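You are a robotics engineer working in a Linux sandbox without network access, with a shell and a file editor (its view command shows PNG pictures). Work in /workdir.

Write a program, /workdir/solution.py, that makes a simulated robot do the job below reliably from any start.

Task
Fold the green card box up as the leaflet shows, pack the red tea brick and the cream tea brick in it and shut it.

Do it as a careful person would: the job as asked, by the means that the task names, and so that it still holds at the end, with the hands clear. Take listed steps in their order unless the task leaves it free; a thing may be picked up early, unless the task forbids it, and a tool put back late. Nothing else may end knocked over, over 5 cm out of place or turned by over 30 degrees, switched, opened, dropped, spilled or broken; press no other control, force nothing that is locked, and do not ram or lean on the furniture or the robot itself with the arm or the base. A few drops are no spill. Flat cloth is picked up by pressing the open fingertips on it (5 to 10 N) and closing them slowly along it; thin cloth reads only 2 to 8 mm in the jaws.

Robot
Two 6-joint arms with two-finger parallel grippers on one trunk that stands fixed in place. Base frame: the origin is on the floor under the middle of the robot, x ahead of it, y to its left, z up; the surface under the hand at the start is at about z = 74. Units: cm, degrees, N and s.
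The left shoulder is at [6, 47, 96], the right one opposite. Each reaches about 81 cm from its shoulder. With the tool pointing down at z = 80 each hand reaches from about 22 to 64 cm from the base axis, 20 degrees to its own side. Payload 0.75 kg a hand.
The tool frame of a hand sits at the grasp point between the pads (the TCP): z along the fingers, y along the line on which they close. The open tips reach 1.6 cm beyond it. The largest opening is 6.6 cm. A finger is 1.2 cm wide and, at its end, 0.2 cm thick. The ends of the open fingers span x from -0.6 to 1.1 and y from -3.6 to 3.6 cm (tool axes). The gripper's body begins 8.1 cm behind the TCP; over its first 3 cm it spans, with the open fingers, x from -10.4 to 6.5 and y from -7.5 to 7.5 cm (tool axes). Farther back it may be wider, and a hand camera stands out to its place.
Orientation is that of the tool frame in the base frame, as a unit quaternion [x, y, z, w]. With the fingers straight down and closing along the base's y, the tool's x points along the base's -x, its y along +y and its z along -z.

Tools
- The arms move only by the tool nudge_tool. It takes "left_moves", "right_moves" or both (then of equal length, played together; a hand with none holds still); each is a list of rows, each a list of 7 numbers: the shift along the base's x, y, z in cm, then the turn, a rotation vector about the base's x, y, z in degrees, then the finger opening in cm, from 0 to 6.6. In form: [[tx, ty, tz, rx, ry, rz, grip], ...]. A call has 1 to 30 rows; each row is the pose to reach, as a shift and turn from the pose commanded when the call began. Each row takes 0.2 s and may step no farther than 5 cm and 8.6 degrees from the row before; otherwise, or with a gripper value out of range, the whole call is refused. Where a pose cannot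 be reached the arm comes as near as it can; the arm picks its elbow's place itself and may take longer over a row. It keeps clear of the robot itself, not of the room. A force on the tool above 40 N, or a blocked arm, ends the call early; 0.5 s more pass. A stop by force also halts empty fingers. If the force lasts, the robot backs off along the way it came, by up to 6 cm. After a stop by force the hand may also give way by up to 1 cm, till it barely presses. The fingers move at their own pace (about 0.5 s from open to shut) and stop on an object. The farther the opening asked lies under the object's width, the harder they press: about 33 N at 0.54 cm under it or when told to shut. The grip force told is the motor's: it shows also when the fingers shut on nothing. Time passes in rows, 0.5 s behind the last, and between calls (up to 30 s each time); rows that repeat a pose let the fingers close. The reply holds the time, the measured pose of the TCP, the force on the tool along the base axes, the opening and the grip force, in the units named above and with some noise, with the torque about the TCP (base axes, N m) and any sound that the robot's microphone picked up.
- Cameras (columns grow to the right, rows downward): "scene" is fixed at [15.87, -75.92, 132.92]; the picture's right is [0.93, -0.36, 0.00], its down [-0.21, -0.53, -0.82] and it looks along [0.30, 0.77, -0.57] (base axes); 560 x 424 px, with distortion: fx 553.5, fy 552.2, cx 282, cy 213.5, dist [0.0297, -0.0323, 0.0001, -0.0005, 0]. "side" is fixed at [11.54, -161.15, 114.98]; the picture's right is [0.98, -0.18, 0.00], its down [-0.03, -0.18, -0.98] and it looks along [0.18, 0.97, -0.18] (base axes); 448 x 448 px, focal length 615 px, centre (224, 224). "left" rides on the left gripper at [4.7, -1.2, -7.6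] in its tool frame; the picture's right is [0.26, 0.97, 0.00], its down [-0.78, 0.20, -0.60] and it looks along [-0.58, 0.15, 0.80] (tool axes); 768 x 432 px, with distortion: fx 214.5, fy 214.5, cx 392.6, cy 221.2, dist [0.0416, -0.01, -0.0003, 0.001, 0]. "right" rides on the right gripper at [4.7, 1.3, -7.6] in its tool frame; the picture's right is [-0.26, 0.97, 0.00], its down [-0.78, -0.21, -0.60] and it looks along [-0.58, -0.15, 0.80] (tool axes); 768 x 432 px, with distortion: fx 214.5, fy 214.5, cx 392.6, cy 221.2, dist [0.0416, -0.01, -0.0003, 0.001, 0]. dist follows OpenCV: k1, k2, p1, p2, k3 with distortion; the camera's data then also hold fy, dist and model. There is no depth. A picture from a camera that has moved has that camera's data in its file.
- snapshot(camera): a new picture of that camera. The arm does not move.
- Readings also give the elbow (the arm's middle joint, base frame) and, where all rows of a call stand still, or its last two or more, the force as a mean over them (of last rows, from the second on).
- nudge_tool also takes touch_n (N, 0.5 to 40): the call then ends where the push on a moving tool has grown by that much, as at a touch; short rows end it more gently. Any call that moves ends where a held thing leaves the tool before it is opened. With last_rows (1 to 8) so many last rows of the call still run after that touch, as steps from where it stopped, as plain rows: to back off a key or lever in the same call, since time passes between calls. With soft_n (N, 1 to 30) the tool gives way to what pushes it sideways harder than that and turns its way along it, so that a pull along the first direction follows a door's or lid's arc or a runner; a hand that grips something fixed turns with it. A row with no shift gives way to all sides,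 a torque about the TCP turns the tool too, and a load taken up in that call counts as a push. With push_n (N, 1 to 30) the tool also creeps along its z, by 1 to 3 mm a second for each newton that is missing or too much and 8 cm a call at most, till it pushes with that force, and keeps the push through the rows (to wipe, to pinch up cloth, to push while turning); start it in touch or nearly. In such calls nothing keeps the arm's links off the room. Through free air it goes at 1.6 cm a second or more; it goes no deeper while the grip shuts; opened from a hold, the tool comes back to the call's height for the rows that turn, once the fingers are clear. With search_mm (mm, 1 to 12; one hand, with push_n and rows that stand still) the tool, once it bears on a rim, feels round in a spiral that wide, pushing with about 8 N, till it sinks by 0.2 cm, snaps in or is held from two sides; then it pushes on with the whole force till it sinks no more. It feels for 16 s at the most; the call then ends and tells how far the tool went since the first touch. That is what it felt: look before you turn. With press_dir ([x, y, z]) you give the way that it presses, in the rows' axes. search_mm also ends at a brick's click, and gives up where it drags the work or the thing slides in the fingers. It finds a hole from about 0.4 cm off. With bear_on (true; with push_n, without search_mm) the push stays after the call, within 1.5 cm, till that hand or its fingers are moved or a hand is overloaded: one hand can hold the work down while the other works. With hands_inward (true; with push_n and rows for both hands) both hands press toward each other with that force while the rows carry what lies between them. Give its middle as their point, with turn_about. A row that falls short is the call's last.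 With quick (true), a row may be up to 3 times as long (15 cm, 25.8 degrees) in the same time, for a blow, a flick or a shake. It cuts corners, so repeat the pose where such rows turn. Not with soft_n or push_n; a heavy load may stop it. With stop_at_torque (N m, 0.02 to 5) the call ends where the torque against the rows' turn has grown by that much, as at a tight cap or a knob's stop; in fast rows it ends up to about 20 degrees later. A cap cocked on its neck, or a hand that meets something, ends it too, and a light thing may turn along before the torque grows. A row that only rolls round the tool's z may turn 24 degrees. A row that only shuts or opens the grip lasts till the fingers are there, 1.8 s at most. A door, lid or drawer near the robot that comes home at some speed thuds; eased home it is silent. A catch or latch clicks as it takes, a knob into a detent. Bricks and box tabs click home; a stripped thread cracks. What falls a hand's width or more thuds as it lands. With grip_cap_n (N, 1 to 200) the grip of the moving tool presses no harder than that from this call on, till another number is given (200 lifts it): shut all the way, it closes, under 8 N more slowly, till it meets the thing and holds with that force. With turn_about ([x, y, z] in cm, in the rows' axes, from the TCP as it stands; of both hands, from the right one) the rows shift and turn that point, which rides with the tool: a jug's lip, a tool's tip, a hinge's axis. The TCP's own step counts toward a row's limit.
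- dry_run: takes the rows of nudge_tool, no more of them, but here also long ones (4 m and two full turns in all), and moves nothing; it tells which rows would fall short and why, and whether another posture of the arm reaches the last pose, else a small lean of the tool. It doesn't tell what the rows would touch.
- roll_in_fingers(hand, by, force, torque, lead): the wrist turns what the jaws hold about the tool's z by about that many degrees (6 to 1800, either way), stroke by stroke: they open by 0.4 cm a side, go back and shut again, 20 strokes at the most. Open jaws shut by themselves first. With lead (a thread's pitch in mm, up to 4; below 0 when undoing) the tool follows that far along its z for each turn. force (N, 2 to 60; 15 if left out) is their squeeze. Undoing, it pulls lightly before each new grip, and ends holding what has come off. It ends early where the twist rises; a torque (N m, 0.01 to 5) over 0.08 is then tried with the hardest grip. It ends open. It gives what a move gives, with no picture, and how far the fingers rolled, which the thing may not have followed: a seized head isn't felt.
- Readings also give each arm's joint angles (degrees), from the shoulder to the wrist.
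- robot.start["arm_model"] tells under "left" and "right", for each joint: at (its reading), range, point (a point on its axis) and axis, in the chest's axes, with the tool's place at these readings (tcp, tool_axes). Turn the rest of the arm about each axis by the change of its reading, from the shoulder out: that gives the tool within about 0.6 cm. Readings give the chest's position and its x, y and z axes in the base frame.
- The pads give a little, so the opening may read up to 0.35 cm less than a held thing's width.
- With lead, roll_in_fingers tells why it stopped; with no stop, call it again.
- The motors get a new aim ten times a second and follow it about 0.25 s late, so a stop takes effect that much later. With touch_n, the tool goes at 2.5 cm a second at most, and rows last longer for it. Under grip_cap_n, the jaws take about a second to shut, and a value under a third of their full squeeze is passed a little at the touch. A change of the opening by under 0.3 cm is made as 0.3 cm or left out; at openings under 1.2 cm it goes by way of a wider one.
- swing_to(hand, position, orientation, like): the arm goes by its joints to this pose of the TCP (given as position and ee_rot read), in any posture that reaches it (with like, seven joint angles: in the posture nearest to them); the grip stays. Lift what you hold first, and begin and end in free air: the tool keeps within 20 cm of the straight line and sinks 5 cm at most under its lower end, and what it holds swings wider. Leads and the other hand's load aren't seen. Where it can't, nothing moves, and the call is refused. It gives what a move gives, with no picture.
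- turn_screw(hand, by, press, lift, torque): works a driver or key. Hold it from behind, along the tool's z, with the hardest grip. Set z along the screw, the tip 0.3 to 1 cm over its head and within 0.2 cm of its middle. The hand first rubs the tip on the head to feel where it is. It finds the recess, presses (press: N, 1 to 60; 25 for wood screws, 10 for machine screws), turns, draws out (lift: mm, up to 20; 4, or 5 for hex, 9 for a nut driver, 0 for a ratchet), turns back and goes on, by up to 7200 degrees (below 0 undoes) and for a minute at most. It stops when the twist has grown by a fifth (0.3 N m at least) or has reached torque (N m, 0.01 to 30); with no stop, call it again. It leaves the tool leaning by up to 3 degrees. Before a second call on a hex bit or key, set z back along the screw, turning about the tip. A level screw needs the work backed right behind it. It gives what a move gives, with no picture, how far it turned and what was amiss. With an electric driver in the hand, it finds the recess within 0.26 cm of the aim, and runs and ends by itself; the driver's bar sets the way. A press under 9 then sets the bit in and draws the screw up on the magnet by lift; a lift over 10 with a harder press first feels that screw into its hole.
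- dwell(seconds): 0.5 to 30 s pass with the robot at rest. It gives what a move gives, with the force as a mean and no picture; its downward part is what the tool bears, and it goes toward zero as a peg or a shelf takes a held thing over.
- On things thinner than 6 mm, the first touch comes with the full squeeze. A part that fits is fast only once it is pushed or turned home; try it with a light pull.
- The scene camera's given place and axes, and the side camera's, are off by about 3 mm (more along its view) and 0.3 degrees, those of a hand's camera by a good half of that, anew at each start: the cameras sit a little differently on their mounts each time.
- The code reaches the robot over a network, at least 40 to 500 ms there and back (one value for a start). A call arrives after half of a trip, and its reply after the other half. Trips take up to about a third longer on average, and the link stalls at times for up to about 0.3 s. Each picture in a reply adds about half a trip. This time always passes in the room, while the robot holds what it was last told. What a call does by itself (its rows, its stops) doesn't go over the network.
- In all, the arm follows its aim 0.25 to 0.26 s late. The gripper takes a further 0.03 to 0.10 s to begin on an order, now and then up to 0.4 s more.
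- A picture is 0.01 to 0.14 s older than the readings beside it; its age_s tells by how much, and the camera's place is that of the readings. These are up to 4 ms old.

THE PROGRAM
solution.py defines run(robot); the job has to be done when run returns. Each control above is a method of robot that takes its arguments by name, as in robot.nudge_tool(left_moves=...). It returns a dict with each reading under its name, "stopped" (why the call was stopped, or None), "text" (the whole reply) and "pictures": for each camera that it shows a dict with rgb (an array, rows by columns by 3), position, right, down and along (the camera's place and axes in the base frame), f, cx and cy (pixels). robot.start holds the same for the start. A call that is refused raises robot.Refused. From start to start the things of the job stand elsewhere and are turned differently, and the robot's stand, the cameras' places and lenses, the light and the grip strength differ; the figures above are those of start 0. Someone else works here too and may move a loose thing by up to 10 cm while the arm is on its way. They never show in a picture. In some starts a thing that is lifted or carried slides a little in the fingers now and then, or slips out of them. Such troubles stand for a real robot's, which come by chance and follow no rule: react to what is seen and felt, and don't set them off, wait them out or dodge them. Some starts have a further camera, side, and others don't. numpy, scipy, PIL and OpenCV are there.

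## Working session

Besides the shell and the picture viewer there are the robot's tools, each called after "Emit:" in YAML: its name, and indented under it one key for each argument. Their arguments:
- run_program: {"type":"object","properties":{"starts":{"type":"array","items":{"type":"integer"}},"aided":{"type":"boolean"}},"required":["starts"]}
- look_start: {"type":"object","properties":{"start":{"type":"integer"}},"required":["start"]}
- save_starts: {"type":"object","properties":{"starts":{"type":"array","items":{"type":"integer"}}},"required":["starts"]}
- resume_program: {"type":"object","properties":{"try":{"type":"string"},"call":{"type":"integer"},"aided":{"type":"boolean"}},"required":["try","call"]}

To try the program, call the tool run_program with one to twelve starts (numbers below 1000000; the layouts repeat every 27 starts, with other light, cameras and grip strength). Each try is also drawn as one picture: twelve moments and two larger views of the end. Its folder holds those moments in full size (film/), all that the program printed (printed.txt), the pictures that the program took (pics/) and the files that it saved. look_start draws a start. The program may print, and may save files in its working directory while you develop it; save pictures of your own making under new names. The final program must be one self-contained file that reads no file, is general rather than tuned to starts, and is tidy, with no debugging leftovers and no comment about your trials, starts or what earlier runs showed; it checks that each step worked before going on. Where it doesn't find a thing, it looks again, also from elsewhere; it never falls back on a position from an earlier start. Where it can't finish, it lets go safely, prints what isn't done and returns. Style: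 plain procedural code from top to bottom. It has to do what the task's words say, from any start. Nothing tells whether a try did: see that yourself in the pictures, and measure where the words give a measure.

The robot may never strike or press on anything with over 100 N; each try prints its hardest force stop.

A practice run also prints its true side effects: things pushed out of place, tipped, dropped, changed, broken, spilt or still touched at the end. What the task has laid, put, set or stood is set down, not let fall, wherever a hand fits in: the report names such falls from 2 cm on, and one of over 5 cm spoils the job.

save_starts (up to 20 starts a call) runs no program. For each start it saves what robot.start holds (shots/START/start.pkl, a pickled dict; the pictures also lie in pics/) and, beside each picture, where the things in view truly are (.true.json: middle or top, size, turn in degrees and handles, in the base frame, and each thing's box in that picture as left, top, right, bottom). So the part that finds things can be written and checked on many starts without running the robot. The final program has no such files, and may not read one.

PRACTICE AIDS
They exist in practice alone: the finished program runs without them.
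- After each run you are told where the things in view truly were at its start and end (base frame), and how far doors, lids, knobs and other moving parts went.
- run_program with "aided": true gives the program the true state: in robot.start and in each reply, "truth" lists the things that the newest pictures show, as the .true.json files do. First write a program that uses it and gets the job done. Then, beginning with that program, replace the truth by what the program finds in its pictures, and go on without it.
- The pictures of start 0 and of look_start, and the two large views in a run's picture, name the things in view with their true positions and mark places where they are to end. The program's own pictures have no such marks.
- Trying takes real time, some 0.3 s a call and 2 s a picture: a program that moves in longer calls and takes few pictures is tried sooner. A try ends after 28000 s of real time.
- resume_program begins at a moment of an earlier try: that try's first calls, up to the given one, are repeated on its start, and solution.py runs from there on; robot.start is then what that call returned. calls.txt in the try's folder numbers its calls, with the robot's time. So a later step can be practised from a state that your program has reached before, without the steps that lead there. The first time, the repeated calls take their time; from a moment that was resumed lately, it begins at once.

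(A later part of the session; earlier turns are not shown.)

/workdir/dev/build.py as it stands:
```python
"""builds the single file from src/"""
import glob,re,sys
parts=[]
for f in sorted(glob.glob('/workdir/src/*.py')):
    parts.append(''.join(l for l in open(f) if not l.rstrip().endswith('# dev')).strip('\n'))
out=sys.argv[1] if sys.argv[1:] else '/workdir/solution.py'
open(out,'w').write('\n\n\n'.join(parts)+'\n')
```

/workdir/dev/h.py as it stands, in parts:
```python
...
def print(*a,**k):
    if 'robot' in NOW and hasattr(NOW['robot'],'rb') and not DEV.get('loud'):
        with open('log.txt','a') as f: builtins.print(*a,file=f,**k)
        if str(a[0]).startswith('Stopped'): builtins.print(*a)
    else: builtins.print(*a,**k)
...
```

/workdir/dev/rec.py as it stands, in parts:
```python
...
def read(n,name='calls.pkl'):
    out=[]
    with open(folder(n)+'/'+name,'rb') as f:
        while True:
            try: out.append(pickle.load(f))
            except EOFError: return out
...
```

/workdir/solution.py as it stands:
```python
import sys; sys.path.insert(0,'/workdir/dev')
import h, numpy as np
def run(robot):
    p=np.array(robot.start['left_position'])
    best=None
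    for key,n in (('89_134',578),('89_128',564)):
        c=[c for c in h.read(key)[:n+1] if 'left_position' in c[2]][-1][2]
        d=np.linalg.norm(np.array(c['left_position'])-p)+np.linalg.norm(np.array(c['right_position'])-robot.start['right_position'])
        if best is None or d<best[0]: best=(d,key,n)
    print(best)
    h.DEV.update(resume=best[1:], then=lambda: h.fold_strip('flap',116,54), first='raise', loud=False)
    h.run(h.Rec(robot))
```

```bash
cd /workdir && cat src/62_ears.py src/70_front.py
```

```text
# ---------------------------------------------------------------- holding the card down, folding the ears

PIN_SPOTS = {'right': [(13.5, 0), (14, -5.5), (14, 5.5), (9, -4), (2, -1)],
             'left': [(-2, 0), (-9, 0), (-14, 0), (-14, 5), (-20, 0)]}


def pinning(hand, u, v, tilt, roll):
    """Tool pose with the shut fingertips on a spot of the card."""
    M = leaning(own_way(hand, at(u, v, 0)), tilt, roll)
    return at(u, v, CARD + 0.5 * np.sin(tilt * RAD) * abs(np.cos(roll * RAD))) - M @ TIP, M, 0.0


def plan_pin(hand, spots, other_way):
    """The room a hand has for pressing on one of some spots while the other works, and what gives its pose there."""
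    best, card = (-np.inf, None), raised_card()
    for k, (u, v) in enumerate(spots):
        for tilt, roll in itertools.product(range(0, 43, 6), (0, 155, -155, 90, -90)):
            pose_for = functools.partial(pinning, hand, u, v, tilt, roll)
            pose = pose_for()
            most = min(1.5, margin(hand, [pose, drawn_back(pose, 6)]) / 2 - 1, on_table(at(u, v, 0)) - 1)
            most -= 0.1 * k + 0.005 * tilt
            if most > best[0]:
                spare = min(most, room(hand, [pose], other_way), 3 * gap_to_hand(pose, card) - 1)
                best = (spare, pose_for) if spare > best[0] else best
    return best


def drawn_back(pose, back, up=0.0):
    p, M, grip = pose
    return p - M[:, 2] * back + EZ * up, M, grip


def pin(hand, pose_for, force):
    approach(hand, lambda: drawn_back(pose_for(), 3, 6))
    ARM[hand]['spot'] = TIP
    follow(hand, [drawn_back(pose_for(), 3, 2), drawn_back(pose_for(), 0, 0.5)], pace=2.0, rest=0)
    go(hand, *pose_for(), push=-EZ * force)


def unpin(hand):
    go(hand, push=(0, 0, 0), rest=0)
    go(hand, *drawn_back(aimed(hand), 4, 6), pace=2.0)


def pinching(name, spot, along, flip, grip, angles, back=0.0):
    """Tool pose with the fingers on either face of a panel; spot and along are given on the flat blank."""
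    place, own = on_panel(name, spot, angles)
    M = axes(own @ [*along, 0], flip * own[:, 2])
    return place - M @ (TIP + EZ * back), M, grip


def on_ear(name, style, angle, grip, back=0.0):
    (u, v), (flip, lean) = PANELS[name][1], style
    along = ray(lean)[::-1] * np.sign([u, -v])
    return pinching(name, (u + 3.0 * np.sign(u), 10.0 * np.sign(v)), along, flip, grip, {name: angle}, back)


def plan_ear(name):
    """Which hand folds an ear, how, and where the other one holds the card down; first comes the room it has."""
    plans = []
    for hand in HANDS:
        for style in [(flip, lean) for lean in (0, 8, -8, 16, -16) for flip in (1, -1)]:
            way = [on_ear(name, style, angle, 0) for angle in range(0, 151, 30)] + [on_ear(name, style, 0, 0, 5)]
            plans.append((min(room(hand, way), 2) - 0.02 * abs(style[1]), hand, style, way))
    plans = sorted(plans, key=lambda plan: -plan[0])[:3]
    for k, (spare, hand, style, way) in enumerate(plans):
        pin_spare, pose_for = plan_pin(other(hand), PIN_SPOTS[other(hand)], way) if spare > 0 else (spare, None)
        plans[k] = min(spare, pin_spare), hand, style, pose_for
    return max(plans, key=lambda plan: plan[0])


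def roll_ear(hand, name, style, goal):
    """Pinches an ear from above and rolls it round its crease."""
    rest = X[ANGLE[name]]
    go(hand, *on_ear(name, style, rest, 2.4, 2.2))
    settle(hand, 0.2)
    go(hand, *on_ear(name, style, rest, 2.4))
    go(hand, grip=0)
    caught=opening(hand)  # dev
    follow(hand, [on_ear(name, style, angle, 0) for angle in np.linspace(rest, goal, 20)[1:]], spin=8, rest=4)
    note(hand, f'ear {name} got {caught}->{opening(hand)} want {goal}', name)  # dev
    NOW['robot'].dwell(seconds=10)
    back = 0.62 * goal - 3
    follow(hand, [on_ear(name, style, angle, 0) for angle in np.linspace(goal, back, 9)[1:]], spin=8, rest=0)
    go(hand, grip=2.4)
    go(hand, *on_ear(name, style, back, 2.4, 5), pace=2.0)


def has_sunk(side):
    """Whether a side stands too low while it can still be bent on, with both its ears straight."""
    return X[ANGLE[side]] < 72 and max(X[ANGLE[name]] for name in NAMES if PANELS[name][0] == side) < 15


def work_ear(name):
    if has_sunk(PANELS[name][0]):
        fold_strip(PANELS[name][0], 150, 78)
        NOW['bends'] = 0
    arrange(lambda: plan_ear(name)[0], (40, 13, -50))
    _, hand, style, pose_for = plan_ear(name)
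    park(hand)
    pin(other(hand), pose_for, 16)
    approach(hand, lambda: on_ear(name, style, X[ANGLE[name]], 2.4, 5))
    if has_sunk(PANELS[name][0]):
        raise Jam('the side has sprung back')
    try:
        roll_ear(hand, name, style, 147)
    finally:
        expect({name: 75}, 28)
    NOW['bends'] += 1
    unpin(other(hand))
    look(hand)


def fold_ears():
    for name in ('front ear+', 'back ear+', 'back ear-', 'front ear-'):
        NOW['bends'] = 0
        till(lambda: X[ANGLE[name]] >= 83 - 2 * NOW['bends'], lambda: work_ear(name), 5, f'the {name} is not in')
# ---------------------------------------------------------------- the double front wall

WALL = ('front', 'top', 'inner')
LOCKED = {'front': 89.5, 'top': 83, 'inner': 97, 'side+': 89, 'side-': 89, 'front ear+': 90, 'front ear-': 90}
# the three angles to go through while creasing the top of the wall, each with the push along the front wall
HEM = (((55, 8, 7), 8), ((57, 12, 10), 15), ((58, 16, 12), 15), ((59, 20, 12), 15), ((59, 25, 12), 15), ((57, 32, 11), 15),
       ((51, 43, 11), 15), ((40, 60, 11), 14), ((6, 106, 10), 8), ((8, 60, 5), 0))


def wall_angles():
    return np.array([X[ANGLE[name]] for name in WALL])


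def on_edge(style, angle, back=0.0):
    """Tool pose with the outer fingertip against the front panel's edge, the panel raised as a whole to an angle."""
    M = across(toward(1, 0, 0), -21, style)
    cos, sin = ray(angle) * (8.83 + back)
    return at(6.92 + cos, 0, sin + corner(style)) - M @ tip_of(style[0], 5), M, 5.0


def on_inner_wall(style, angles, grip, back=0.0):
    """Tool pose with the fingers on either face of the inner wall."""
    place = on_panel('inner', (13.7 + corner(style), 0), dict(zip(WALL, angles)))[0]
    M = across(toward(1, 0, 0), max(sum(angles), 36) - 90, style)
    return place - M @ TIP - across(toward(1, 0, 0), sum(angles) - 90, (1, 0))[:, 2] * back, M, grip


def behind_wall(style, angle, back=0.0):
    """Tool pose with the open jaws round the front panel, the outer finger behind the front wall."""
    M = across(toward(1, 0, 0), -30, style)
    cos, sin = ray(max(angle, 55))
    apex = on_panel('front', (11.4, 0), dict(front=angle))[0]
    tip = apex + toward(sin, 0, -cos) * CARD / 2 - toward(cos, 0, sin) * 1.5 + toward(back, 0, 0)
    tip += toward(cos, 0, sin) / sin * max(TABLE + 0.25 - tip[2], 0)
    return tip + EZ * corner(style) - M @ tip_of(style[0], 6.6), M, 6.6


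def compass(style, u, h):
    """Tool pose with the inner fingertip at a place and the outer one, lower down, behind the upright front wall."""
    span, drop = 7.15 - u, max(h - np.interp(h, (1.9, 3.0, 4.8, 7.0), (1.3, 1.6, 2.7, 3.5)), 0)
    grip, M = np.hypot(span, drop), across(toward(1, 0, 0), -np.arctan2(drop, span) / RAD, style)
    return at(u, 0, h + corner(style)) - M @ tip_of(-style[0], grip), M, grip


def rolling(style, curl):
    """The same with the inner fingertip on the inner wall, which is curled over by an angle."""
    inner = np.interp(curl, (65, 90, 140, 160, 180), (21, 42, 48, 80, 105))
    u, h = np.array([6.92, 4.24]) + ray(90 + curl - inner) * 0.68 + ray(90 + curl) * 3.0 + ray(curl) * CARD / 2
    return compass(style, u, h)


def clamping(style, grip, lean=0.0, height=1.6):
    """Tool pose with the fingers on either side of the double wall."""
    M = across(toward(1, 0, 0), lean, style)
    return at(6.58, 0, height + corner(style)) - M @ TIP, M, grip


def front_way(style):
    return [on_edge(style, 0), on_edge(style, 62, -1.2), on_inner_wall(style, (22, 0, 0), 0, 3.5), on_inner_wall(style, (22, 0, 0), 0),
            on_inner_wall(style, HEM[-2][0], 0), behind_wall(style, 9), compass(style, 3.0, 8.6), clamping(style, 0, 18)]


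def plan_front():
    """The room there is for the right hand to make the front wall, its style, and two poses for the left to hold the card."""
    landing = at(17.5, 0, 0)[None]
    spare, style = best_style('right', front_way)
    spare = min(spare + 0.5, on_table(landing)[0], gap_to_things(landing) - 1)
    if spare < 0:
        return spare, None, None, None
    far = plan_pin('left', [(-9, 2), (-9, 5)], [on_inner_wall(style, HEM[-3][0], 0)])
    near = plan_pin('left', [(-1.5, 4), (-3, 4)], [on_edge(style, 62, -1.2), behind_wall(style, 88), rolling(style, 75)])
    return min(spare, far[0] + 0.5, near[0] + 0.5), style, far[1], near[1]


def lift_edge(style, low, goal):
    """Presses a fingertip against the edge of the front panel and raises it slowly from one angle to another."""
    hand, down = 'right', int(low == 0)
    go(hand, *on_edge(style, low, 0.9), push=-EZ * 4 * down)
    go(hand, *on_edge(style, low), push=toward(-13, 0, -4 * down))
    go(hand, push=toward(-13, 0, -down))
    follow(hand, [on_edge(style, angle) for angle in np.arange(low + 1, goal + 0.5, 1.0)], push=toward(-12, 0, 0.5))


def lift_front(style):
    """Carries the front panel up and over. A flat one is first held up a little, till the fingertip fits under it."""
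    hand, low = 'right', max(X[ANGLE['front']] - 9, 0)
    approach(hand, lambda: drawn_back(on_edge(style, low, 0.9), 0, 6))
    go(hand, *drawn_back(on_edge(style, low, 0.9), 0, 0.8))
    settle(hand)
    ARM[hand]['spot'] = tip_of(style[0], 5)
    expect({'front': 20}, 10)
    if low == 0:
        lift_edge(style, 0, 7)
        NOW['robot'].dwell(seconds=15)
        note(hand, 'held', 'inner')  # dev
        go(hand, *on_edge(style, 2, 1.5), push=(0, 0, 0))
    lift_edge(style, low, 18)
    follow(hand, [on_edge(style, angle, np.interp(angle, (25, 62), (0, -1.2))) for angle in np.linspace(25, 62, 8)],
           push=toward(-3, 0, 0), pace=1.0)
    note(hand, 'lift', 'inner')  # dev
    go(hand, *on_edge(style, 35, 2), push=(0, 0, 0))


def hem(style):
    """Pinches the inner wall and bends it over, pushing along the front wall so that the wall's top takes the crease."""
    hand = 'right'
    approach(hand, lambda: on_inner_wall(style, wall_angles(), 2.0, 3.5))
    angles = wall_angles()
    go(hand, *on_inner_wall(style, angles, 2.0, 3.5))
    settle(hand, 0.2)
    go(hand, *on_inner_wall(style, angles, 2.0))
    go(hand, grip=0)
    ARM[hand]['spot'] = TIP + EZ * 2
    expect({'front': 40, 'top': 20}, 15)
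    holding_back, worst = 0, 0
    for goal, force in HEM:
        cos, sin = ray(goal[0] + 7)
        outward = toward(sin, 0, -cos)
        follow(hand, [on_inner_wall(style, step, 0) for step in np.linspace(angles, goal, 6)[1:]],
               push=toward(-cos, 0, -sin) * force + outward * holding_back * force / 15, spin=6)
        angles, ahead = goal, (aimed(hand)[0] - tool(hand)[0]) @ outward
        holding_back, worst = np.clip(holding_back + 3 * (ahead - np.clip(ahead, -0.6, 0.2)), -3, 7), max(worst, ahead)
        note(hand, f'hem {goal} ahead {ahead:.2f} hold {holding_back:.1f}', 'inner' if goal[1] in (20, 32, 60, 106) else None)  # dev
    expect({'inner': 4}, 5)
    if worst < 2.5:
        expect({'top': 54}, 12)
        expect({'front': 12}, 5)
    go(hand, grip=2.4)
    go(hand, *on_inner_wall(style, angles, 2.4, 4))


def crease_front():
    """Lifts the front panel off the table or, once it is off, creases the top of the wall."""
    arrange(lambda: plan_front()[0], USUAL, 2)
    _, style, far, near = plan_front()
    pose_for, step = (near, lift_front) if X[ANGLE['front']] < 14 else (far, hem)
    park('right')
    pin('left', pose_for, 18)
    step(style)
    unpin('left')
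    look('right')


def raise_front(style):
    """Pushes the front wall upright from behind and brings the other finger over the inner wall."""
    hand, rest = 'right', X[ANGLE['front']]
    approach(hand, lambda: drawn_back(behind_wall(style, rest, 1.0), 8))
    go(hand, *drawn_back(behind_wall(style, rest, 1.0), 0, 0.3))
    settle(hand, 0.2)
    ARM[hand]['spot'] = tip_of(style[0], 6.6)
    expect({'front': 60, 'inner': 40})
    go(hand, *behind_wall(style, rest), push=toward(-3, 0, 0))
    for start, goal in itertools.pairwise(np.linspace(rest, 87, 4)):
        cos, sin = ray(goal)
        follow(hand, [behind_wall(style, angle) for angle in np.linspace(start, goal, 4)[1:]],
               push=toward(-5 * sin - 2 * cos, 0, 3 * cos), pace=0.8, rest=0)
    note(hand, 'raised', 'inner')  # dev
    ARM[hand]['spot'] = TIP
    follow(hand, [compass(style, 2.0, 8.0), compass(style, 3.0, 8.6)], pace=0.8, push=toward(-3, 0, 0))


def roll(style):
    """Curls the inner wall over the ears with one fingertip; half way the left hand makes room."""
    hand, curl = 'right', 65
    follow(hand, [compass(style, 3.8, 7.0)], pace=0.4)
    for goal, (u, h) in ((95, (-1, -6)), (115, (0, -10)), (130, (0, -8)), (150, (0, -4)), (172, (0, -3))):
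        follow(hand, [rolling(style, step) for step in np.linspace(curl, goal, 4)[1:]], push=toward(u, 0, h), pace=0.4)
        curl = goal
        for force in (13, 17, 21):
            if goal == 130 and fingertip(hand, -style[0])[2] > TABLE + 3.3:
                go(hand, push=-EZ * force)
        if goal in (95, 130, 172): note(hand, f'roll {goal} tip {local(fingertip(hand,-style[0]))}', 'inner')  # dev
        if goal == 95:
            unpin('left')
            shift('left', toward(-8, 0, 3))
    if fingertip(hand, -style[0])[2] > TABLE + 3:
        raise Jam('the inner wall does not go down')


def latch(style):
    """Squeezes the double wall and strokes the inner one down till the tabs click into their slots."""
    hand = 'right'
    for squeeze in (16, 22, 200, 13, 19):
        go(hand, *clamping(style, 1.7, -3, 2.4), push=(0, 0, 0))
        go(hand, grip=0, grip_cap_n=squeeze, rest=3)
        note(hand, f'squeeze {squeeze} g {opening(hand)} clicks {NOW["clicks"]}', 'inner')  # dev
        if opening(hand) < 0.3:
            raise Jam('the double wall is not between the fingers')
        if NOW['clicks'] < 2:
            go(hand, *clamping(style, 0, 0, 2.2), push=-EZ * 14, rest=0)
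            go(hand, *clamping(style, 0, 18, 1.2), push=-EZ * 19, spin=3)
            note(hand, f'stroke g {opening(hand)} clicks {NOW["clicks"]}', 'inner')  # dev
        go(hand, grip=1.7, grip_cap_n=200, push=(0, 0, 0))
        if NOW['clicks'] >= 2:
            break
    go(hand, grip=3.5)
    go(hand, *clamping(style, 3.5, 0, 8))


def make_front():
    """Raises the front wall and rolls its top and inner wall over the ears."""
    arrange(lambda: plan_front()[0], USUAL, 3)
    _, style, _, near = plan_front()
    if X[ANGLE['front']] < 75:
        pin('left', near, 18)
        raise_front(style)
        roll(style)
    else:
        approach('right', lambda: clamping(style, 5, 0, 7.5))
        go('right', *clamping(style, 5, 0, 2.4))
    latch(style)
    park('left')
    if NOW['clicks'] >= 2:
        expect(LOCKED, 0.1)
        NOW['locked'] = set(LOCKED)
    doubt(slice(0, 3), (0.7, 0.7, 2))
    look('right')


def fold_front():
    till(lambda: X[ANGLE['top']] > 40, crease_front, 10, 'the top of the front wall is not creased')
    NOW['clicks'] = 0
    till(lambda: NOW['clicks'] >= 2, make_front, 4, 'the front wall is not locked')
```

```bash
cd /workdir && cat src/40_see.py src/42_find.py
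```

```text
# ---------------------------------------------------------------- seeing

# the outline of a fingertip in tool axes, from the inner face of the finger
FINGERTIP = np.array([(1.2, 0.75, 0.0), (0.9, 0.0, 1.6), (-0.13, 0.0, 1.6), (-0.58, 0.1, 0.0)])


def take(name):
    picture = NOW['robot'].snapshot(camera=name)['pictures'][name]
    return make_view(name, picture)


def make_view(name, picture):
    """A picture with its camera's data and with the arms' readings."""
    left, _, right = np.linalg.svd(np.column_stack([picture['right'], picture['down'], picture['along']]))
    smooth = cv2.GaussianBlur(picture['rgb'].astype('f4'), (0, 0), 0.7)
    green = (smooth[..., 1] - 0.5 * (smooth[..., 0] + smooth[..., 2])) / (smooth[..., 1] + 12)
    view = dict(name=name, rgb=picture['rgb'], green=green, place=np.array(picture['position'], float), axes=left @ right,
                focal=np.array([picture['f'], picture.get('fy', picture['f'])]), middle=np.array([picture['cx'], picture['cy']]),
                dist=picture.get('dist', np.zeros(5)), joints={hand: read_joints(hand) for hand in HANDS},
                opening=NOW['reply'].get(name + '_grip_width'))
    view['hidden'] = robot_mask(view)
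    return view


def camera_pose(view, state):
    """The camera's true place and axes, and how it moves with each unknown (turn in rad, shift at the origin)."""
    name, place, M = view['name'], view['place'], view['axes']
    moves = np.zeros((6, len(state)))
    if name in HANDS:
        p0, M0 = chain(name, view['joints'][name])[:2]
        p1, M1, axis, point = chain(name, view['joints'][name] + state[OFFSET[name]])
        place, M = p1 + M1 @ M0.T @ (place - p0), M1 @ M0.T @ M
        moves[:, OFFSET[name]] = np.vstack([axis.T, np.cross(point, axis).T]) * RAD
    mount = state[MOUNT[name]]
    moves[:, MOUNT[name]] = np.block([[np.zeros((3, 3)), M * RAD], [M, np.cross(place, M.T).T * RAD]])
    if len(state) > len(X):
        moves[:, len(X):] = moves[:, MOUNT[name]]
        mount = mount + state[len(X):]
    return place + M @ mount[:3], M @ turn(mount[3:]), moves


def project(view, camera, points):
    d = (points - camera[0]) @ camera[1]
    x, y = d[..., 0] / np.maximum(d[..., 2], 1e-3), d[..., 1] / np.maximum(d[..., 2], 1e-3)
    k1, k2, p1, p2, k3 = view['dist']
    r2 = np.minimum(x * x + y * y, 4.6)
    bulge = 1 + k1 * r2 + k2 * r2 ** 2 + k3 * r2 ** 3
    return view['middle'] + view['focal'] * np.stack([x * bulge + 2 * p1 * x * y + p2 * (r2 + 2 * x * x),
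                                                      y * bulge + p1 * (r2 + 2 * y * y) + 2 * p2 * x * y], -1)


def block(xs, ys, zs):
    return [(x, y, z) for x in xs for y in ys for z in zs]


def hand_hulls(grip):
    """Corners of convex pieces that hold the fingers and the gripper's body, in tool axes."""
    hulls = []
    for side in (1, -1):
        cuts = [block(xs, side * (grip / 2 + np.array(ys)), [z]) for z, xs, ys in (
            (1.5, (-0.15, 1.05), (-0.08, 0.15)), (-4.0, (-1.3, 2.3), (0.15, 2.2)),
            (-5.2, (-1.5, 3.05), (0.15, 2.6)), (-8.3, (-1.6, 3.05), (0.2, 2.7)))]
        hulls += [cuts[0] + cuts[1], cuts[1] + cuts[2] + cuts[3]]
    hulls += [block((-3.0, 3.0), (-7.5, 7.5), (-8.1, -11.0)), block((-3.0, 3.0), (-4.0, 4.0), (-11.0, -20.0)),
              block((-10.4, -3.0), (-2.5, 2.5), (-8.6, -14.5)), block((3.0, 6.5), (-2.8, 2.8), (-7.4, -12.0))]
    return [np.array(hull) for hull in hulls]


def robot_mask(view):
    """Where the robot's own parts may be in the picture."""
    camera, hulls = camera_pose(view, X), [np.array(block((-15, PLATE[0]), (-58, 58), (78, PLATE[1])))]
    for hand in HANDS:
        p, M, _, point = chain(hand, view['joints'][hand] + X[OFFSET[hand]])
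        pieces = [p + hull @ M.T for hull in hand_hulls(opening(hand))]
        cube = np.array(block(*[(-3.0, 3.0)] * 3))
        links = [np.vstack([a + cube, b + cube]) for a, b in (point[1:3], point[2:4])]
        hulls += pieces[:4] if hand == view['name'] else pieces + links
    mask = np.zeros(view['green'].shape, 'u1')
    for hull in hulls:
        i, j = np.triu_indices(len(hull), 1)
        f = np.linspace(0, 1, 7)[:, None, None]
        points = (hull[i] * (1 - f) + hull[j] * f).reshape(-1, 3)
        points = points[(points - camera[0]) @ camera[1][:, 2] > 0.3]
        if len(points) > 2:
            cv2.fillConvexPoly(mask, cv2.convexHull(np.clip(project(view, camera, points), -3000, 3000).astype('i4')), 1)
    return cv2.dilate(mask, np.ones((9, 9), 'u1'))


def in_sight(view, camera, points):
    """Pixels of some points, and which of them lie in the picture clear of the robot."""
    pixels = project(view, camera, points)
    seen = ((points - camera[0]) @ camera[1][:, 2] > 1.5) & (pixels > 3).all(1)
    seen &= (pixels < np.array(view['green'].shape[::-1]) - 4).all(1)
    seen[seen] = view['hidden'][pixels[seen, 1].astype(int), pixels[seen, 0].astype(int)] == 0
    return pixels, seen


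def edges_in_view(view, state, panels):
    """Where the green of some panels should end in a picture: panel, pixel, normal, and its change with each unknown."""
    camera, frames = camera_pose(view, state), panel_frames(state)
    points = outline_points(state)
    pixels, seen = in_sight(view, camera, points)
    behind = camera[0] + (points - camera[0]) * (camera[0][2] - TABLE) / np.maximum(camera[0][2] - points[:, 2:], 0.1)
    index = np.flatnonzero(seen & panels[EDGE_PANEL] & (on_table(behind) > 0.5))
    panel, points, pixels = EDGE_PANEL[index], points[index], pixels[index]
    rays, run = points - camera[0], np.einsum('nij,nj->ni', frames[0][panel], EDGE_RUN[index])
    slope = (project(view, camera, points[:, None] + 0.01 * np.eye(3)) - pixels[:, None]) / 0.01
    normal = np.einsum('ni,nij->nj', run, slope)[:, ::-1] * [-1, 1]
    normal /= np.linalg.norm(normal, axis=1, keepdims=True) + 1e-9
    pull = np.einsum('nij,nj->ni', slope, normal)
    pixel_aside = pull / (pull ** 2).sum(1, keepdims=True)
    far, green = (part.reshape(2, -1) for part in
                  cast(frames, camera[0], np.vstack([rays - 0.3 * pixel_aside, rays + 0.3 * pixel_aside])))
    way = green[0].astype(int) - green[1]
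    seen = (way != 0) & (far.max(0) > 0.985)
    wide = 1.5 * (way[:, None] * pixel_aside)[seen]
    green = cast(frames, camera[0], np.vstack([rays[seen] - wide, rays[seen] + wide]))[1].reshape(2, -1)
    seen[seen] = green[0] & ~green[1]
    moves = -camera[2]
    moves[3:5, :2] = np.eye(2)
    moves[:, 2] = np.r_[EZ, np.cross(frames[1][0], EZ)] * RAD
    for name, own, shift in list(zip(NAMES, *frames))[1:]:
        axis = own @ [*PANELS[name][2], 0]
        moves[:, ANGLE[name]] = np.r_[axis, np.cross(shift + own @ [*PANELS[name][1], 0], axis)] * RAD
    pull = (pull * way[:, None])[seen]
    change = np.hstack([np.cross(points[seen], pull), pull]) @ moves
    change[:, 3:17] *= MOVED_BY[panel[seen]]
    return panel[seen], pixels[seen], (normal * way[:, None])[seen], change


def find_edges(view, pixels, normal, reach):
    """How far along each normal the green ends, and whether it does so within reach."""
    step = 0.5 if reach.max() < 12 else 1.0
    k = round(1.5 / step)
    along = np.arange(-reach.max() - 2.5, reach.max() + 2.6, step)
    line = (pixels[:, None] + along[None, :, None] * normal[:, None]).astype('f4')
    green = cv2.remap(view['green'], line[..., 0], line[..., 1], cv2.INTER_LINEAR, borderMode=cv2.BORDER_REPLICATE)
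    hidden = cv2.remap(view['hidden'], line[..., 0], line[..., 1], cv2.INTER_NEAREST, borderValue=1) > 0
    fall, along = green[:, :-2 * k] - green[:, 2 * k:], along[k:-k]
    fall[hidden[:, :-2 * k] | hidden[:, 2 * k:]] = 0
    peak = (fall >= np.roll(fall, 1, 1)) & (fall > np.roll(fall, -1, 1)) & (fall > 0.05) & (green[:, :-2 * k] > 0.075)
    score = np.where(peak & (np.abs(along) <= reach[:, None]), np.minimum(fall, 0.125), 0)
    score *= np.exp(-0.7 * (along / reach[:, None]) ** 2)
    best, rows = np.clip(score.argmax(1), 1, len(along) - 2), np.arange(len(pixels))
    a, b, c = fall[rows, best - 1], fall[rows, best], fall[rows, best + 1]
    return along[best] + step * np.clip(0.5 * (a - c) / np.minimum(a - 2 * b + c, -1e-6), -0.5, 0.5), score[rows, best] > 0


def robust_step(change, offset, found, spread, weight, moved):
    """The step that explains the offsets best, heeding stray ones little, and how much is known after it."""
    step = np.zeros(len(weight))
    for _ in range(4):
        trust = found / (1 + ((offset - change @ step) / spread) ** 2) ** 2 / (2 * spread) ** 2
        info = change.T @ (trust[:, None] * change) + weight
        step = np.linalg.solve(info, change.T @ (trust * offset) - weight @ moved)
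    return step, info


def fit(view, guess, panels, doubts):
    """Fits some panels' edges to a picture, seeking them as widely as the doubts ask.

    Gives the state, its covariance, and for each panel how many edge points were met and how many sought."""
    prior = np.r_[X, np.zeros(6)]
    cov = np.diag(np.r_[np.zeros(len(X)), [0.03] * 3, [0.08] * 3] ** 2)
    cov[:len(X), :len(X)] = COV
    weight = np.linalg.inv(cov)
    state, info = np.r_[guess, np.zeros(6)], weight
    for share in (1, 0.6, 0.35, 0.2, 0.1, 0, 0):
        panel, pixels, normal, change = edges_in_view(view, state, panels)
        if len(panel) < 10:
            return guess, COV, np.zeros(len(NAMES)), np.ones(len(NAMES))
        known = change[:, :len(X)]
        reach = np.clip(2.2 * share * np.sqrt(((known @ doubts) * known).sum(1)), 3, 50)
        offset, found = find_edges(view, pixels, normal, reach)
        step, info = robust_step(change, offset, found, np.maximum(reach / 4, 0.6), weight, state - prior)
        state = state + step
    met = found & (np.abs(offset - change @ step) < 1.2)
    return (state[:len(X)], np.linalg.inv(info)[:len(X), :len(X)],
            np.bincount(panel[met], minlength=len(NAMES)), np.bincount(panel, minlength=len(NAMES)))


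def scan(view, state, k, others):
    """The angle of the k-th crease that fits a picture best, while some other creases are in doubt too."""
    spread = np.sqrt(np.diag(COV)[3:17])
    angles = np.arange(max(X[3 + k] - 3 * spread[k], 0), min(X[3 + k] + 3 * spread[k], 125), 2.5)
    state, scores = state.copy(), []
    for angle in angles:
        state[3 + k] = angle
        _, pixels, normal, change = edges_in_view(view, state, MOVED_BY[:, k])
        reach = np.minimum(2.5 + np.abs(change[:, 3 + k]) + np.abs(change[:, 3:17]) @ (spread * others), 30)
        offset, found = find_edges(view, pixels, normal, reach) if len(pixels) else (0, 0)
        scores.append(np.sum(found * (1.5 - (offset / reach) ** 2) - 0.5) - 2 * ((angle - X[3 + k]) / spread[k]) ** 2)
    return angles[np.argmax(scores)] if scores else X[3 + k]


def match(view, guess, doubts):
    """Fits the panels whose place is known well, and then finds the others, from the base outward."""
    loose = np.diag(COV)[3:17] > 6 ** 2
    scale = np.ones(len(X))
    scale[3:17][loose] = 5 / np.sqrt(np.diag(doubts)[3:17][loose])
    doubts = doubts * scale * scale[:, None]
    result = fit(view, guess, ~MOVED_BY[:, loose].any(1), doubts)
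    if loose.any():
        state = result[0].copy()
        for k in np.flatnonzero(loose):
            loose[k] = False
            state[3 + k] = scan(view, state, k, loose)
        result = fit(view, state, np.ones(len(NAMES), bool), doubts * 0.5)
    return result


def merit(result):
    return 1.5 * result[2].sum() - 0.5 * result[3].sum()


def accept(result):
    good = result[2].sum() > max(0.55 * result[3].sum(), 25)
    if good:
        X[:], COV[:] = result[0], (result[1] + result[1].T) / 2
        NOW['unmet'] = [name for name, met, sought in zip(NAMES, *result[2:]) if name != 'base' and met < 0.35 * sought - 4]
    NOW['fit'] = result[2], result[3]  # dev
    return good


def update(view, distance=0, angle=0):
    """Improves what is known by a picture, if the model fits it; if it fits badly, the box is also sought further off."""
    chance, spread, results = np.random.default_rng(0), np.linalg.cholesky(COV), []
    for k in range(8):
        guess = X + (spread @ chance.normal(size=len(X)) if k else 0)
        guess[3:17] = X[3:17]
        results.append(match(view, guess, COV))
        if results[-1][2].sum() > 0.8 * results[-1][3].sum():
            return accept(max(results, key=merit))
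    return accept(max(results + (seek_box(view, distance, angle) if distance else []), key=merit))


def sight_fingertips(view):
    """Learns how a hand's camera sits on its mount from the outline of the open fingertips in a picture."""
    hand, mount = view['name'], MOUNT[view['name']]
    dark = dict(green=0.5 - cv2.GaussianBlur(view['rgb'].mean(2).astype('f4'), (0, 0), 0.7) / 510, hidden=0 * view['hidden'])
    p, M = chain(hand, view['joints'][hand] + X[OFFSET[hand]])[:2]
    f = np.linspace(0.2, 0.8, 6)[:, None, None]
    corners = np.array([(FINGERTIP + EY * view['opening'] / 2) * [1, side, 1] for side in (1, -1)])
    points = p + np.vstack([ends[:-1] * (1 - f) + ends[1:] * f for ends in corners]).reshape(-1, 3) @ M.T
    run = np.vstack([np.diff(ends, axis=0) * side + 0 * f for ends, side in zip(corners, (1, -1))]).reshape(-1, 3) @ M.T
    state, weight = X.copy(), np.linalg.inv(COV)
    for reach in (12, 7, 4, 3):
        camera = camera_pose(view, state)
        pixels = project(view, camera, points)
        slope = (project(view, camera, points[:, None] + 0.01 * np.eye(3)) - pixels[:, None]) / 0.01
        normal = np.einsum('ni,nij->nj', run, slope)[:, ::-1] * [-1, 1]
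        normal /= np.linalg.norm(normal, axis=1, keepdims=True)
        pull, change = np.einsum('nij,nj->ni', slope, normal), np.zeros((len(points), len(X)))
        change[:, mount] = -np.hstack([np.cross(points, pull), pull]) @ camera[2][:, mount]
        offset, found = find_edges(dark, pixels, normal, np.full(len(points), float(reach)))
        step, info = robust_step(change, offset, found, reach / 4, weight, state - X)
        state = state + step
    if (found & (np.abs(offset - change @ step) < 1)).mean() > 0.7:
        X[:], COV[:] = state, np.linalg.inv((info + info.T) / 2)


def doubt(index, by):
    """Allows for a change in part of the state."""
    index = np.arange(len(X))[index]
    COV[index, index] += np.square(by)


# ---------------------------------------------------------------- finding things on the table

CELL = 0.5


def level_cells(middle, half, height, cell=CELL):
    steps = np.arange(-half, half + cell / 2, cell)
    x, y = np.meshgrid(middle[0] + steps, middle[1] + steps)
    return np.stack([x, y, np.full_like(x, height)], -1)


def from_above(view, image, cells):
    """A picture laid onto level cells, and which of these it shows."""
    pixels, seen = in_sight(view, camera_pose(view, X), cells.reshape(-1, 3))
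    pixels = pixels.reshape(*cells.shape[:2], 2).astype('f4')
    return cv2.remap(image, pixels[..., 0], pixels[..., 1], cv2.INTER_LINEAR), seen.reshape(cells.shape[:2])


def matches(image, cells, pattern, angles):
    """For each angle the best fit of a pattern, turned about its middle, to an image on cells: score, x, y, angle."""
    half, rows = len(pattern) // 2, []
    for angle in angles:
        turned = cv2.warpAffine(pattern, cv2.getRotationMatrix2D((half, half), -float(angle), 1), pattern.shape)
        _, score, _, (column, row) = cv2.minMaxLoc(cv2.matchTemplate(image, turned, cv2.TM_CCORR))
        rows.append([score, *cells[row + half, column + half, :2], angle])
    return np.array(rows)


def seek_box(view, distance, angle):
    """Fits of the box to a picture where its outline is found, up to some distance and angle from where it should be."""
    eye, near, wide = camera_pose(view, X)[0], level_cells(X, 32, TABLE), level_cells(X, 32 + distance, TABLE)
    shape = np.isfinite(cast(panel_frames(X), eye, near.reshape(-1, 3) - eye)[0]).reshape(near.shape[:2]).astype('f4')
    green, seen = from_above(view, np.clip((view['green'] - 0.13) / 0.06, -1, 1) * (view['rgb'].max(2) > 45), wide)
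    found = matches((green * seen).astype('f4'), wide, shape - cv2.GaussianBlur(shape, (0, 0), 3),
                    np.arange(-angle, angle, 3))
    peaks = found[found[:, 0] >= maximum_filter1d(found[:, 0], 9)]
    before, results = (X.copy(), COV.copy()), []
    COV[:3], COV[:, :3] = 0, 0
    doubt(slice(0, 3), (1.5, 1.5, 3))
    for _, x, y, change in peaks[np.argsort(-peaks[:, 0])][:3]:
        X[:3] = x, y, wrap(before[0][2] + change)
        results.append(match(view, X, COV))
    X[:], COV[:] = before
    return results


def find_box(views):
    """Seeks the box all over the table."""
    if not any(accept(max(seek_box(view, 25, 180), key=merit)) for view in views):
        raise GiveUp('the box is not to be seen')


# the lettering in the middle of a brick's top, in cells of 1 mm
LETTERING = np.array([[cell == '#' for cell in row] for row in """
    .......................................................
    ...........##..........##....#......###....#...........
    ...........##........############..############........
    .......###########...###########....##..#######........
    .......###......##......######......#....###...........
    .......##.......##......######.....##..########........
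    .......##.......##.....########....#########...........
    .......###########...####.##.####.######.###...........
    .......###########...############.###.#########........
    .......##.......##.....########....##.#.....##.........
    .......##.......##.....##.##.##....##.#....##..........
    .......##.......##....##..##.###...####..####..........
    .......###########...##...##...#...###.....##..........
    .......###......##.......##.................#..........
    .......................................................
    .......................................................
    .......................................................
    .......................................................
    .......................................................
    ..............###.###....##..#.........................
    .########.###########...#######..##.......#####........
    .############..#..###....#..###..###......#####...###..
    .############..#..##.....#..##..####.....##.###..####..
    .#####.##.###..#..###....#..###.##.#.....#..###...###..
    ..................................................###..
    .......................................................""".split()])


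@functools.cache
def brick_print(cell):
    """What a brick's top looks like: a frame and lettering on its ground."""
    x, y, _ = np.abs(level_cells((0, 0), 6, 0, 0.1)).transpose(2, 0, 1)
    ink = 0.7 * np.clip(1 - np.abs(np.maximum(x - 4.04, y - 1.72)) / 0.12, 0, 1)
    ink[47:73, 33:88] = LETTERING[::-1]
    picture = cv2.GaussianBlur((0.4 * ((x < 4.5) & (y < 2.2)) - ink).astype('f4'), (0, 0), 7 * cell)
    picture = cv2.resize(picture, (round(12 / cell) + 1,) * 2)
    picture = picture - cv2.GaussianBlur(picture, (0, 0), 3)
    return picture / np.abs(picture).sum()


def find_brick(view, colour, middle, half, cell, under=0.0):
    """The place near some middle that looks most like a brick of a colour: score, x, y and angle."""
    rgb, cells = view['rgb'].astype('f4') + 20, level_cells(middle, half + 6, TABLE + BRICK[2] + under, cell)
    red = rgb[..., 0] / rgb[..., 1]
    image, seen = from_above(view, np.log(red if colour == 'red' else rgb[..., 2]), cells)
    tint = cv2.blur(from_above(view, red, cells)[0], (round(2 / cell),) * 2)
    detail = cv2.GaussianBlur(image, (0, 0), 0.7) - cv2.GaussianBlur(image, (0, 0), 3)
    detail *= (seen & ((tint > 1.25) if colour == 'red' else (tint > 0.8) & (tint < 1.3))) / (
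        cv2.GaussianBlur(np.abs(detail), (0, 0), 5) + 0.012)
    found = matches(detail, cells, brick_print(cell), np.arange(0, 360, 40 * cell))
    angle = found[found[:, 0].argmax(), 3]
    found = matches(detail, cells, brick_print(cell), angle + np.linspace(-30, 30, 7) * cell)
    return found[found[:, 0].argmax()]


def map_table(views):
    """Notes where the green floor was seen, and the near edge of the table, where the floor gives way to it."""
    cells = level_cells((45, 0), 55, TABLE)
    count, light = np.zeros((2, *cells.shape[:2]), 'f4')
    for view in views:
        green, seen = from_above(view, view['green'], cells)
        seen &= (np.linalg.norm(cells - view['place'], axis=2) < 90) & (from_above(view, view['rgb'].max(2), cells)[0] > 45)
        eye = camera_pose(view, X)[0]
        card = np.isfinite(cast(panel_frames(X), eye, cells.reshape(-1, 3) - eye)[0]).reshape(seen.shape)
        seen = cv2.erode((seen & ~card).astype('u1'), np.ones((5, 5)))
        count, light = count + seen, light + seen * np.clip((0.12 - green) / 0.04, -1, 1)
    vote = light / np.maximum(count, 1)
    rise = [cv2.Sobel(vote, -1, *order) * cv2.erode((count > 0).astype('u1'), np.ones((3, 3))) for order in ((1, 0), (0, 1))]
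    edges = []
    for azimuth in range(-80, 81):
        depth, normal = cells @ heading(azimuth), heading(azimuth)
        sums = np.bincount((depth[depth > 0] / CELL).astype(int), (rise[0] * normal[0] + rise[1] * normal[1])[depth > 0])
        sums = np.convolve(sums[:90], [1, 2, 2, 2, 1], 'same')
        edges.append((sums.max(), azimuth, (sums.argmax() + 0.5) * CELL))
    NOW['edge'] = max(edges)[1:]
    NOW['floor'] = cells[vote < -0.5, :2]


def on_table(points):
    """How far some points lie beyond the table's near edge."""
    return points @ heading(NOW['edge'][0]) - NOW['edge'][1]


# the leaflet's green drawings, and white places between them: along its foot, and up its board
DRAWINGS = [(-15, 22.4), (-4.7, 23.1), (5.3, 23.1), (15.2, 23.1), (-15, 14.6), (-5, 14), (4.5, 13.8), (15.1, 14.5),
            (-10.2, 5.5), (10, 4.9)]
MARGINS = [(-10, 23), (0.3, 23), (10.2, 23), (-10, 14.5), (-0.2, 14), (9.8, 14), (-18, 5), (0, 5), (18, 5), (-10, 18.5)]
LEAFLET_LEAN, LEAFLET_SIZE = 28, np.array([21.0, 19.0, 26.5])


def find_leaflet(views):
    """Notes the middle of the leaflet's foot and the way it faces from."""
    along, up = np.array(DRAWINGS + MARGINS).T
    signs = np.repeat([1, -1], 10)
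    greens = [cv2.GaussianBlur(np.clip(view['green'], 0.02, 0.15), (0, 0), 2) for view in views]
    best = (-np.inf, np.array([65, 15, TABLE]), NOW['edge'][0])
    for half, cell, angles in ((45, 1.5, np.arange(-32, 33, 4)), (2, 0.5, np.arange(-4, 5))):
        feet, middle = level_cells(best[1], half, TABLE, cell).reshape(-1, 3), best[2]
        for azimuth in middle + angles:
            board = heading(azimuth) * np.sin(LEAFLET_LEAN * RAD) + EZ * np.cos(LEAFLET_LEAN * RAD)
            points = feet[:, None] + along[:, None] * heading(azimuth - 90) + up[:, None] * board
            score = np.zeros(len(feet))
            for view, green in zip(views, greens):
                values, seen = from_above(view, green, points)
                seen &= ((view['place'] - feet) @ np.cross(heading(azimuth - 90), board) > 8)[:, None]
                mean = (values * seen).sum(1, keepdims=True) / np.maximum(seen.sum(1, keepdims=True), 1)
                score += ((values - mean) * seen) @ signs
            best = max(best, (score.max(), feet[score.argmax()], azimuth), key=lambda row: row[0])
    NOW['leaflet'] = best[1:]
    NOW['score'] = best[0]  # dev


def gap_to_leaflet(points):
    """How far each of some points is from the leaflet and its stand."""
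    foot, azimuth = NOW['leaflet']
    depth, along, height = np.moveaxis((points - foot) @ turn(EZ * azimuth), -1, 0)
    cos, sin = ray(LEAFLET_LEAN)
    return np.max([np.abs(along) - LEAFLET_SIZE[0], depth - LEAFLET_SIZE[1], height - LEAFLET_SIZE[2],
                   height * sin - depth * cos], axis=0)
```

```bash
cd /workdir && cat > dev/lint.py <<'E'
import ast,sys,builtins
src=open(sys.argv[1]).read(); T=ast.parse(src)
loads=[n.id for n in ast.walk(T) if isinstance(n,ast.Name) and isinstance(n.ctx,ast.Load)]
top={}
for n in T.body:
    if isinstance(n,(ast.FunctionDef,ast.ClassDef)): 
        if n.name in top: print('dup',n.name)
        top[n.name]=n
    elif isinstance(n,(ast.Import,ast.ImportFrom)):
        for a in n.names: top[a.asname or a.name]=n
    else:
        for m in ast.walk(n):
            if isinstance(m,ast.Name) and isinstance(m.ctx,ast.Store): top[m.id]=n
print('unused top',[k for k in top if k not in loads and k!='run'])
for f in T.body:
    if isinstance(f,ast.FunctionDef):
        st={n.id for n in ast.walk(f) if isinstance(n,ast.Name) and isinstance(n.ctx,ast.Store)}
        ar={a.arg for n in ast.walk(f) if isinstance(n,ast.arguments) for a in n.args+n.kwonlyargs+[x for x in (n.vararg,n.kwarg) if x]}
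        inner={n.name for n in ast.walk(f) if isinstance(n,ast.FunctionDef)}|{n.name for n in ast.walk(f) if isinstance(n,ast.ExceptHandler) and n.name}
        ld={n.id for n in ast.walk(f) if isinstance(n,ast.Name) and isinstance(n.ctx,ast.Load)}
        un=(st|ar|inner)-ld-{'_',f.name}
        if un: print(f.name,'unused',un)
        ud=ld-st-ar-inner-set(top)-set(dir(builtins))
        if ud: print(f.name,'UNDEFINED',ud)
        sh=(st|ar)&{k for k,v in top.items() if isinstance(v,ast.FunctionDef)}
        if sh: print(f.name,'shadows',sh)
        # defaults never overridden
        nd=len(f.args.defaults)
        if nd:
            calls=[c for c in ast.walk(T) if isinstance(c,ast.Call) and isinstance(c.func,ast.Name) and c.func.id==f.name]
            for i,a in enumerate(f.args.args):
                if i>=len(f.args.args)-nd and not any(len(c.args)>i or any(isinstance(x,ast.Starred) for x in c.args) or any(k.arg in (a.arg,None) for k in c.keywords) for c in calls): print(f.name,'default never set',a.arg)
L=src.split('\n'); print(len(L),'lines; long:',[(i+1,len(l)) for i,l in enumerate(L) if len(l)>int(sys.argv[2]) ])
print('no doc',[f.name for f in T.body if isinstance(f,ast.FunctionDef) and not ast.get_docstring(f) and f.end_lineno-f.lineno>3])
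E
python3 dev/build.py /tmp/sol.py && python3 dev/lint.py /tmp/sol.py 125; grep -n "print\|#" /tmp/sol.py | grep -v "'#'\|^[0-9]*: *[.#]*$" | cut -c1-170
```

```text
dup other
unused top ['BOX']
leaning shadows {'roll'}
settle default never set tries
hangs_on shadows {'other'}
borders shadows {'other'}
edge_points shadows {'run'}
edge_points default never set step
cast shadows {'shift'}
edges_in_view shadows {'shift', 'slope', 'run'}
sight_fingertips shadows {'slope', 'run'}
find_brick default never set under
viewpoints shadows {'roll'}
till unused {'jam'}
survey unused {'found'}
pinning shadows {'roll'}
plan_pin shadows {'roll'}
best_pressing shadows {'roll'}
plan_shut shadows {'roll'}
2263 lines; long: [(426, 129), (990, 131), (1149, 130), (1526, 128), (1619, 135), (1624, 126), (1828, 127), (1829, 130), (1833, 130), (1845, 131), (1857, 134), (2106, 127)]
no doc ['sag', 'begin', 'state_with', 'inside', 'project', 'accept', 'park', 'back_off', 'pin', 'work_ear', 'put_in', 'run']
21:# What is known: box pose and crease angles, each arm's joint offsets, each camera's mounting error.
29:BRICKS = {}  # colour: x, y and angle of a brick that lies on the table
40:# ---------------------------------------------------------------- geometry
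78:# ---------------------------------------------------------------- the arms
81:STIFFNESS = np.array([90, 310, 280, 75, 105, 23]) * RAD   # N m a degree
82:FRICTION = np.array([0.17, 0.75, 0.48, 0.08, 0.08, 0.25])  # degrees that a joint trails its command
276:# ---------------------------------------------------------------- the box
285:# name: panel it hangs on, a point of its crease, the crease's axis, its outline on the flat blank
409:# ---------------------------------------------------------------- seeing
411:# the outline of a fingertip in tool axes, from the inner face of the finger
675:# ---------------------------------------------------------------- finding things on the table
727:# the lettering in the middle of a brick's top, in cells of 1 mm
758:def brick_print(cell):
778:    found = matches(detail, cells, brick_print(cell), np.arange(0, 360, 40 * cell))
780:    found = matches(detail, cells, brick_print(cell), angle + np.linspace(-30, 30, 7) * cell)
812:# the leaflet's green drawings, and white places between them: along its foot, and up its board
849:# ---------------------------------------------------------------- keeping clear
851:PLATE = np.array([17.0, 83.0])  # how far ahead and how high the robot's own stand reaches
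858:TIP = np.array([0.35, 0.0, 1.74])  # the fingers' ends in tool axes, when shut
934:# ---------------------------------------------------------------- getting about and looking
936:EYE, SIGHT = np.array([4.7, 0.0, -7.6]), np.array([-0.34, 0.0, 0.94])  # a hand's camera and its clearest view
937:DETOURS = ((0, 0), (4, 0), (9, 2), (15, 5), (6, 12), (14, 22))  # up, and back toward the shoulder
1116:# ---------------------------------------------------------------- folding panels that lie on the table
1118:# panel: the middle of its crease, the way out to its edge, its width
1309:# ---------------------------------------------------------------- holding the card down, folding the ears
1426:# ---------------------------------------------------------------- moving the box
1428:USUAL = np.array([40, 7, -55.0])  # a pose of the box at which both arms reach it well
1561:# ---------------------------------------------------------------- the double front wall
1565:# the three angles to go through while creasing the top of the wall, each with the push along the front wall
1779:# ---------------------------------------------------------------- the tea bricks
1781:BEDS = {'red': -2.9, 'cream': 2.2}  # where the bricks' middles go along u
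1782:OVER_WALL, OVER_BRICK = 5.8, 4.0  # how high a brick is lifted to go in, and to pass the other one
2023:# ---------------------------------------------------------------- the back wall and the lid
2239:# ---------------------------------------------------------------- the job
2261:        print(f'Stopped: {trouble}. Not done: {", ".join(name for name, _ in steps)}.')
```

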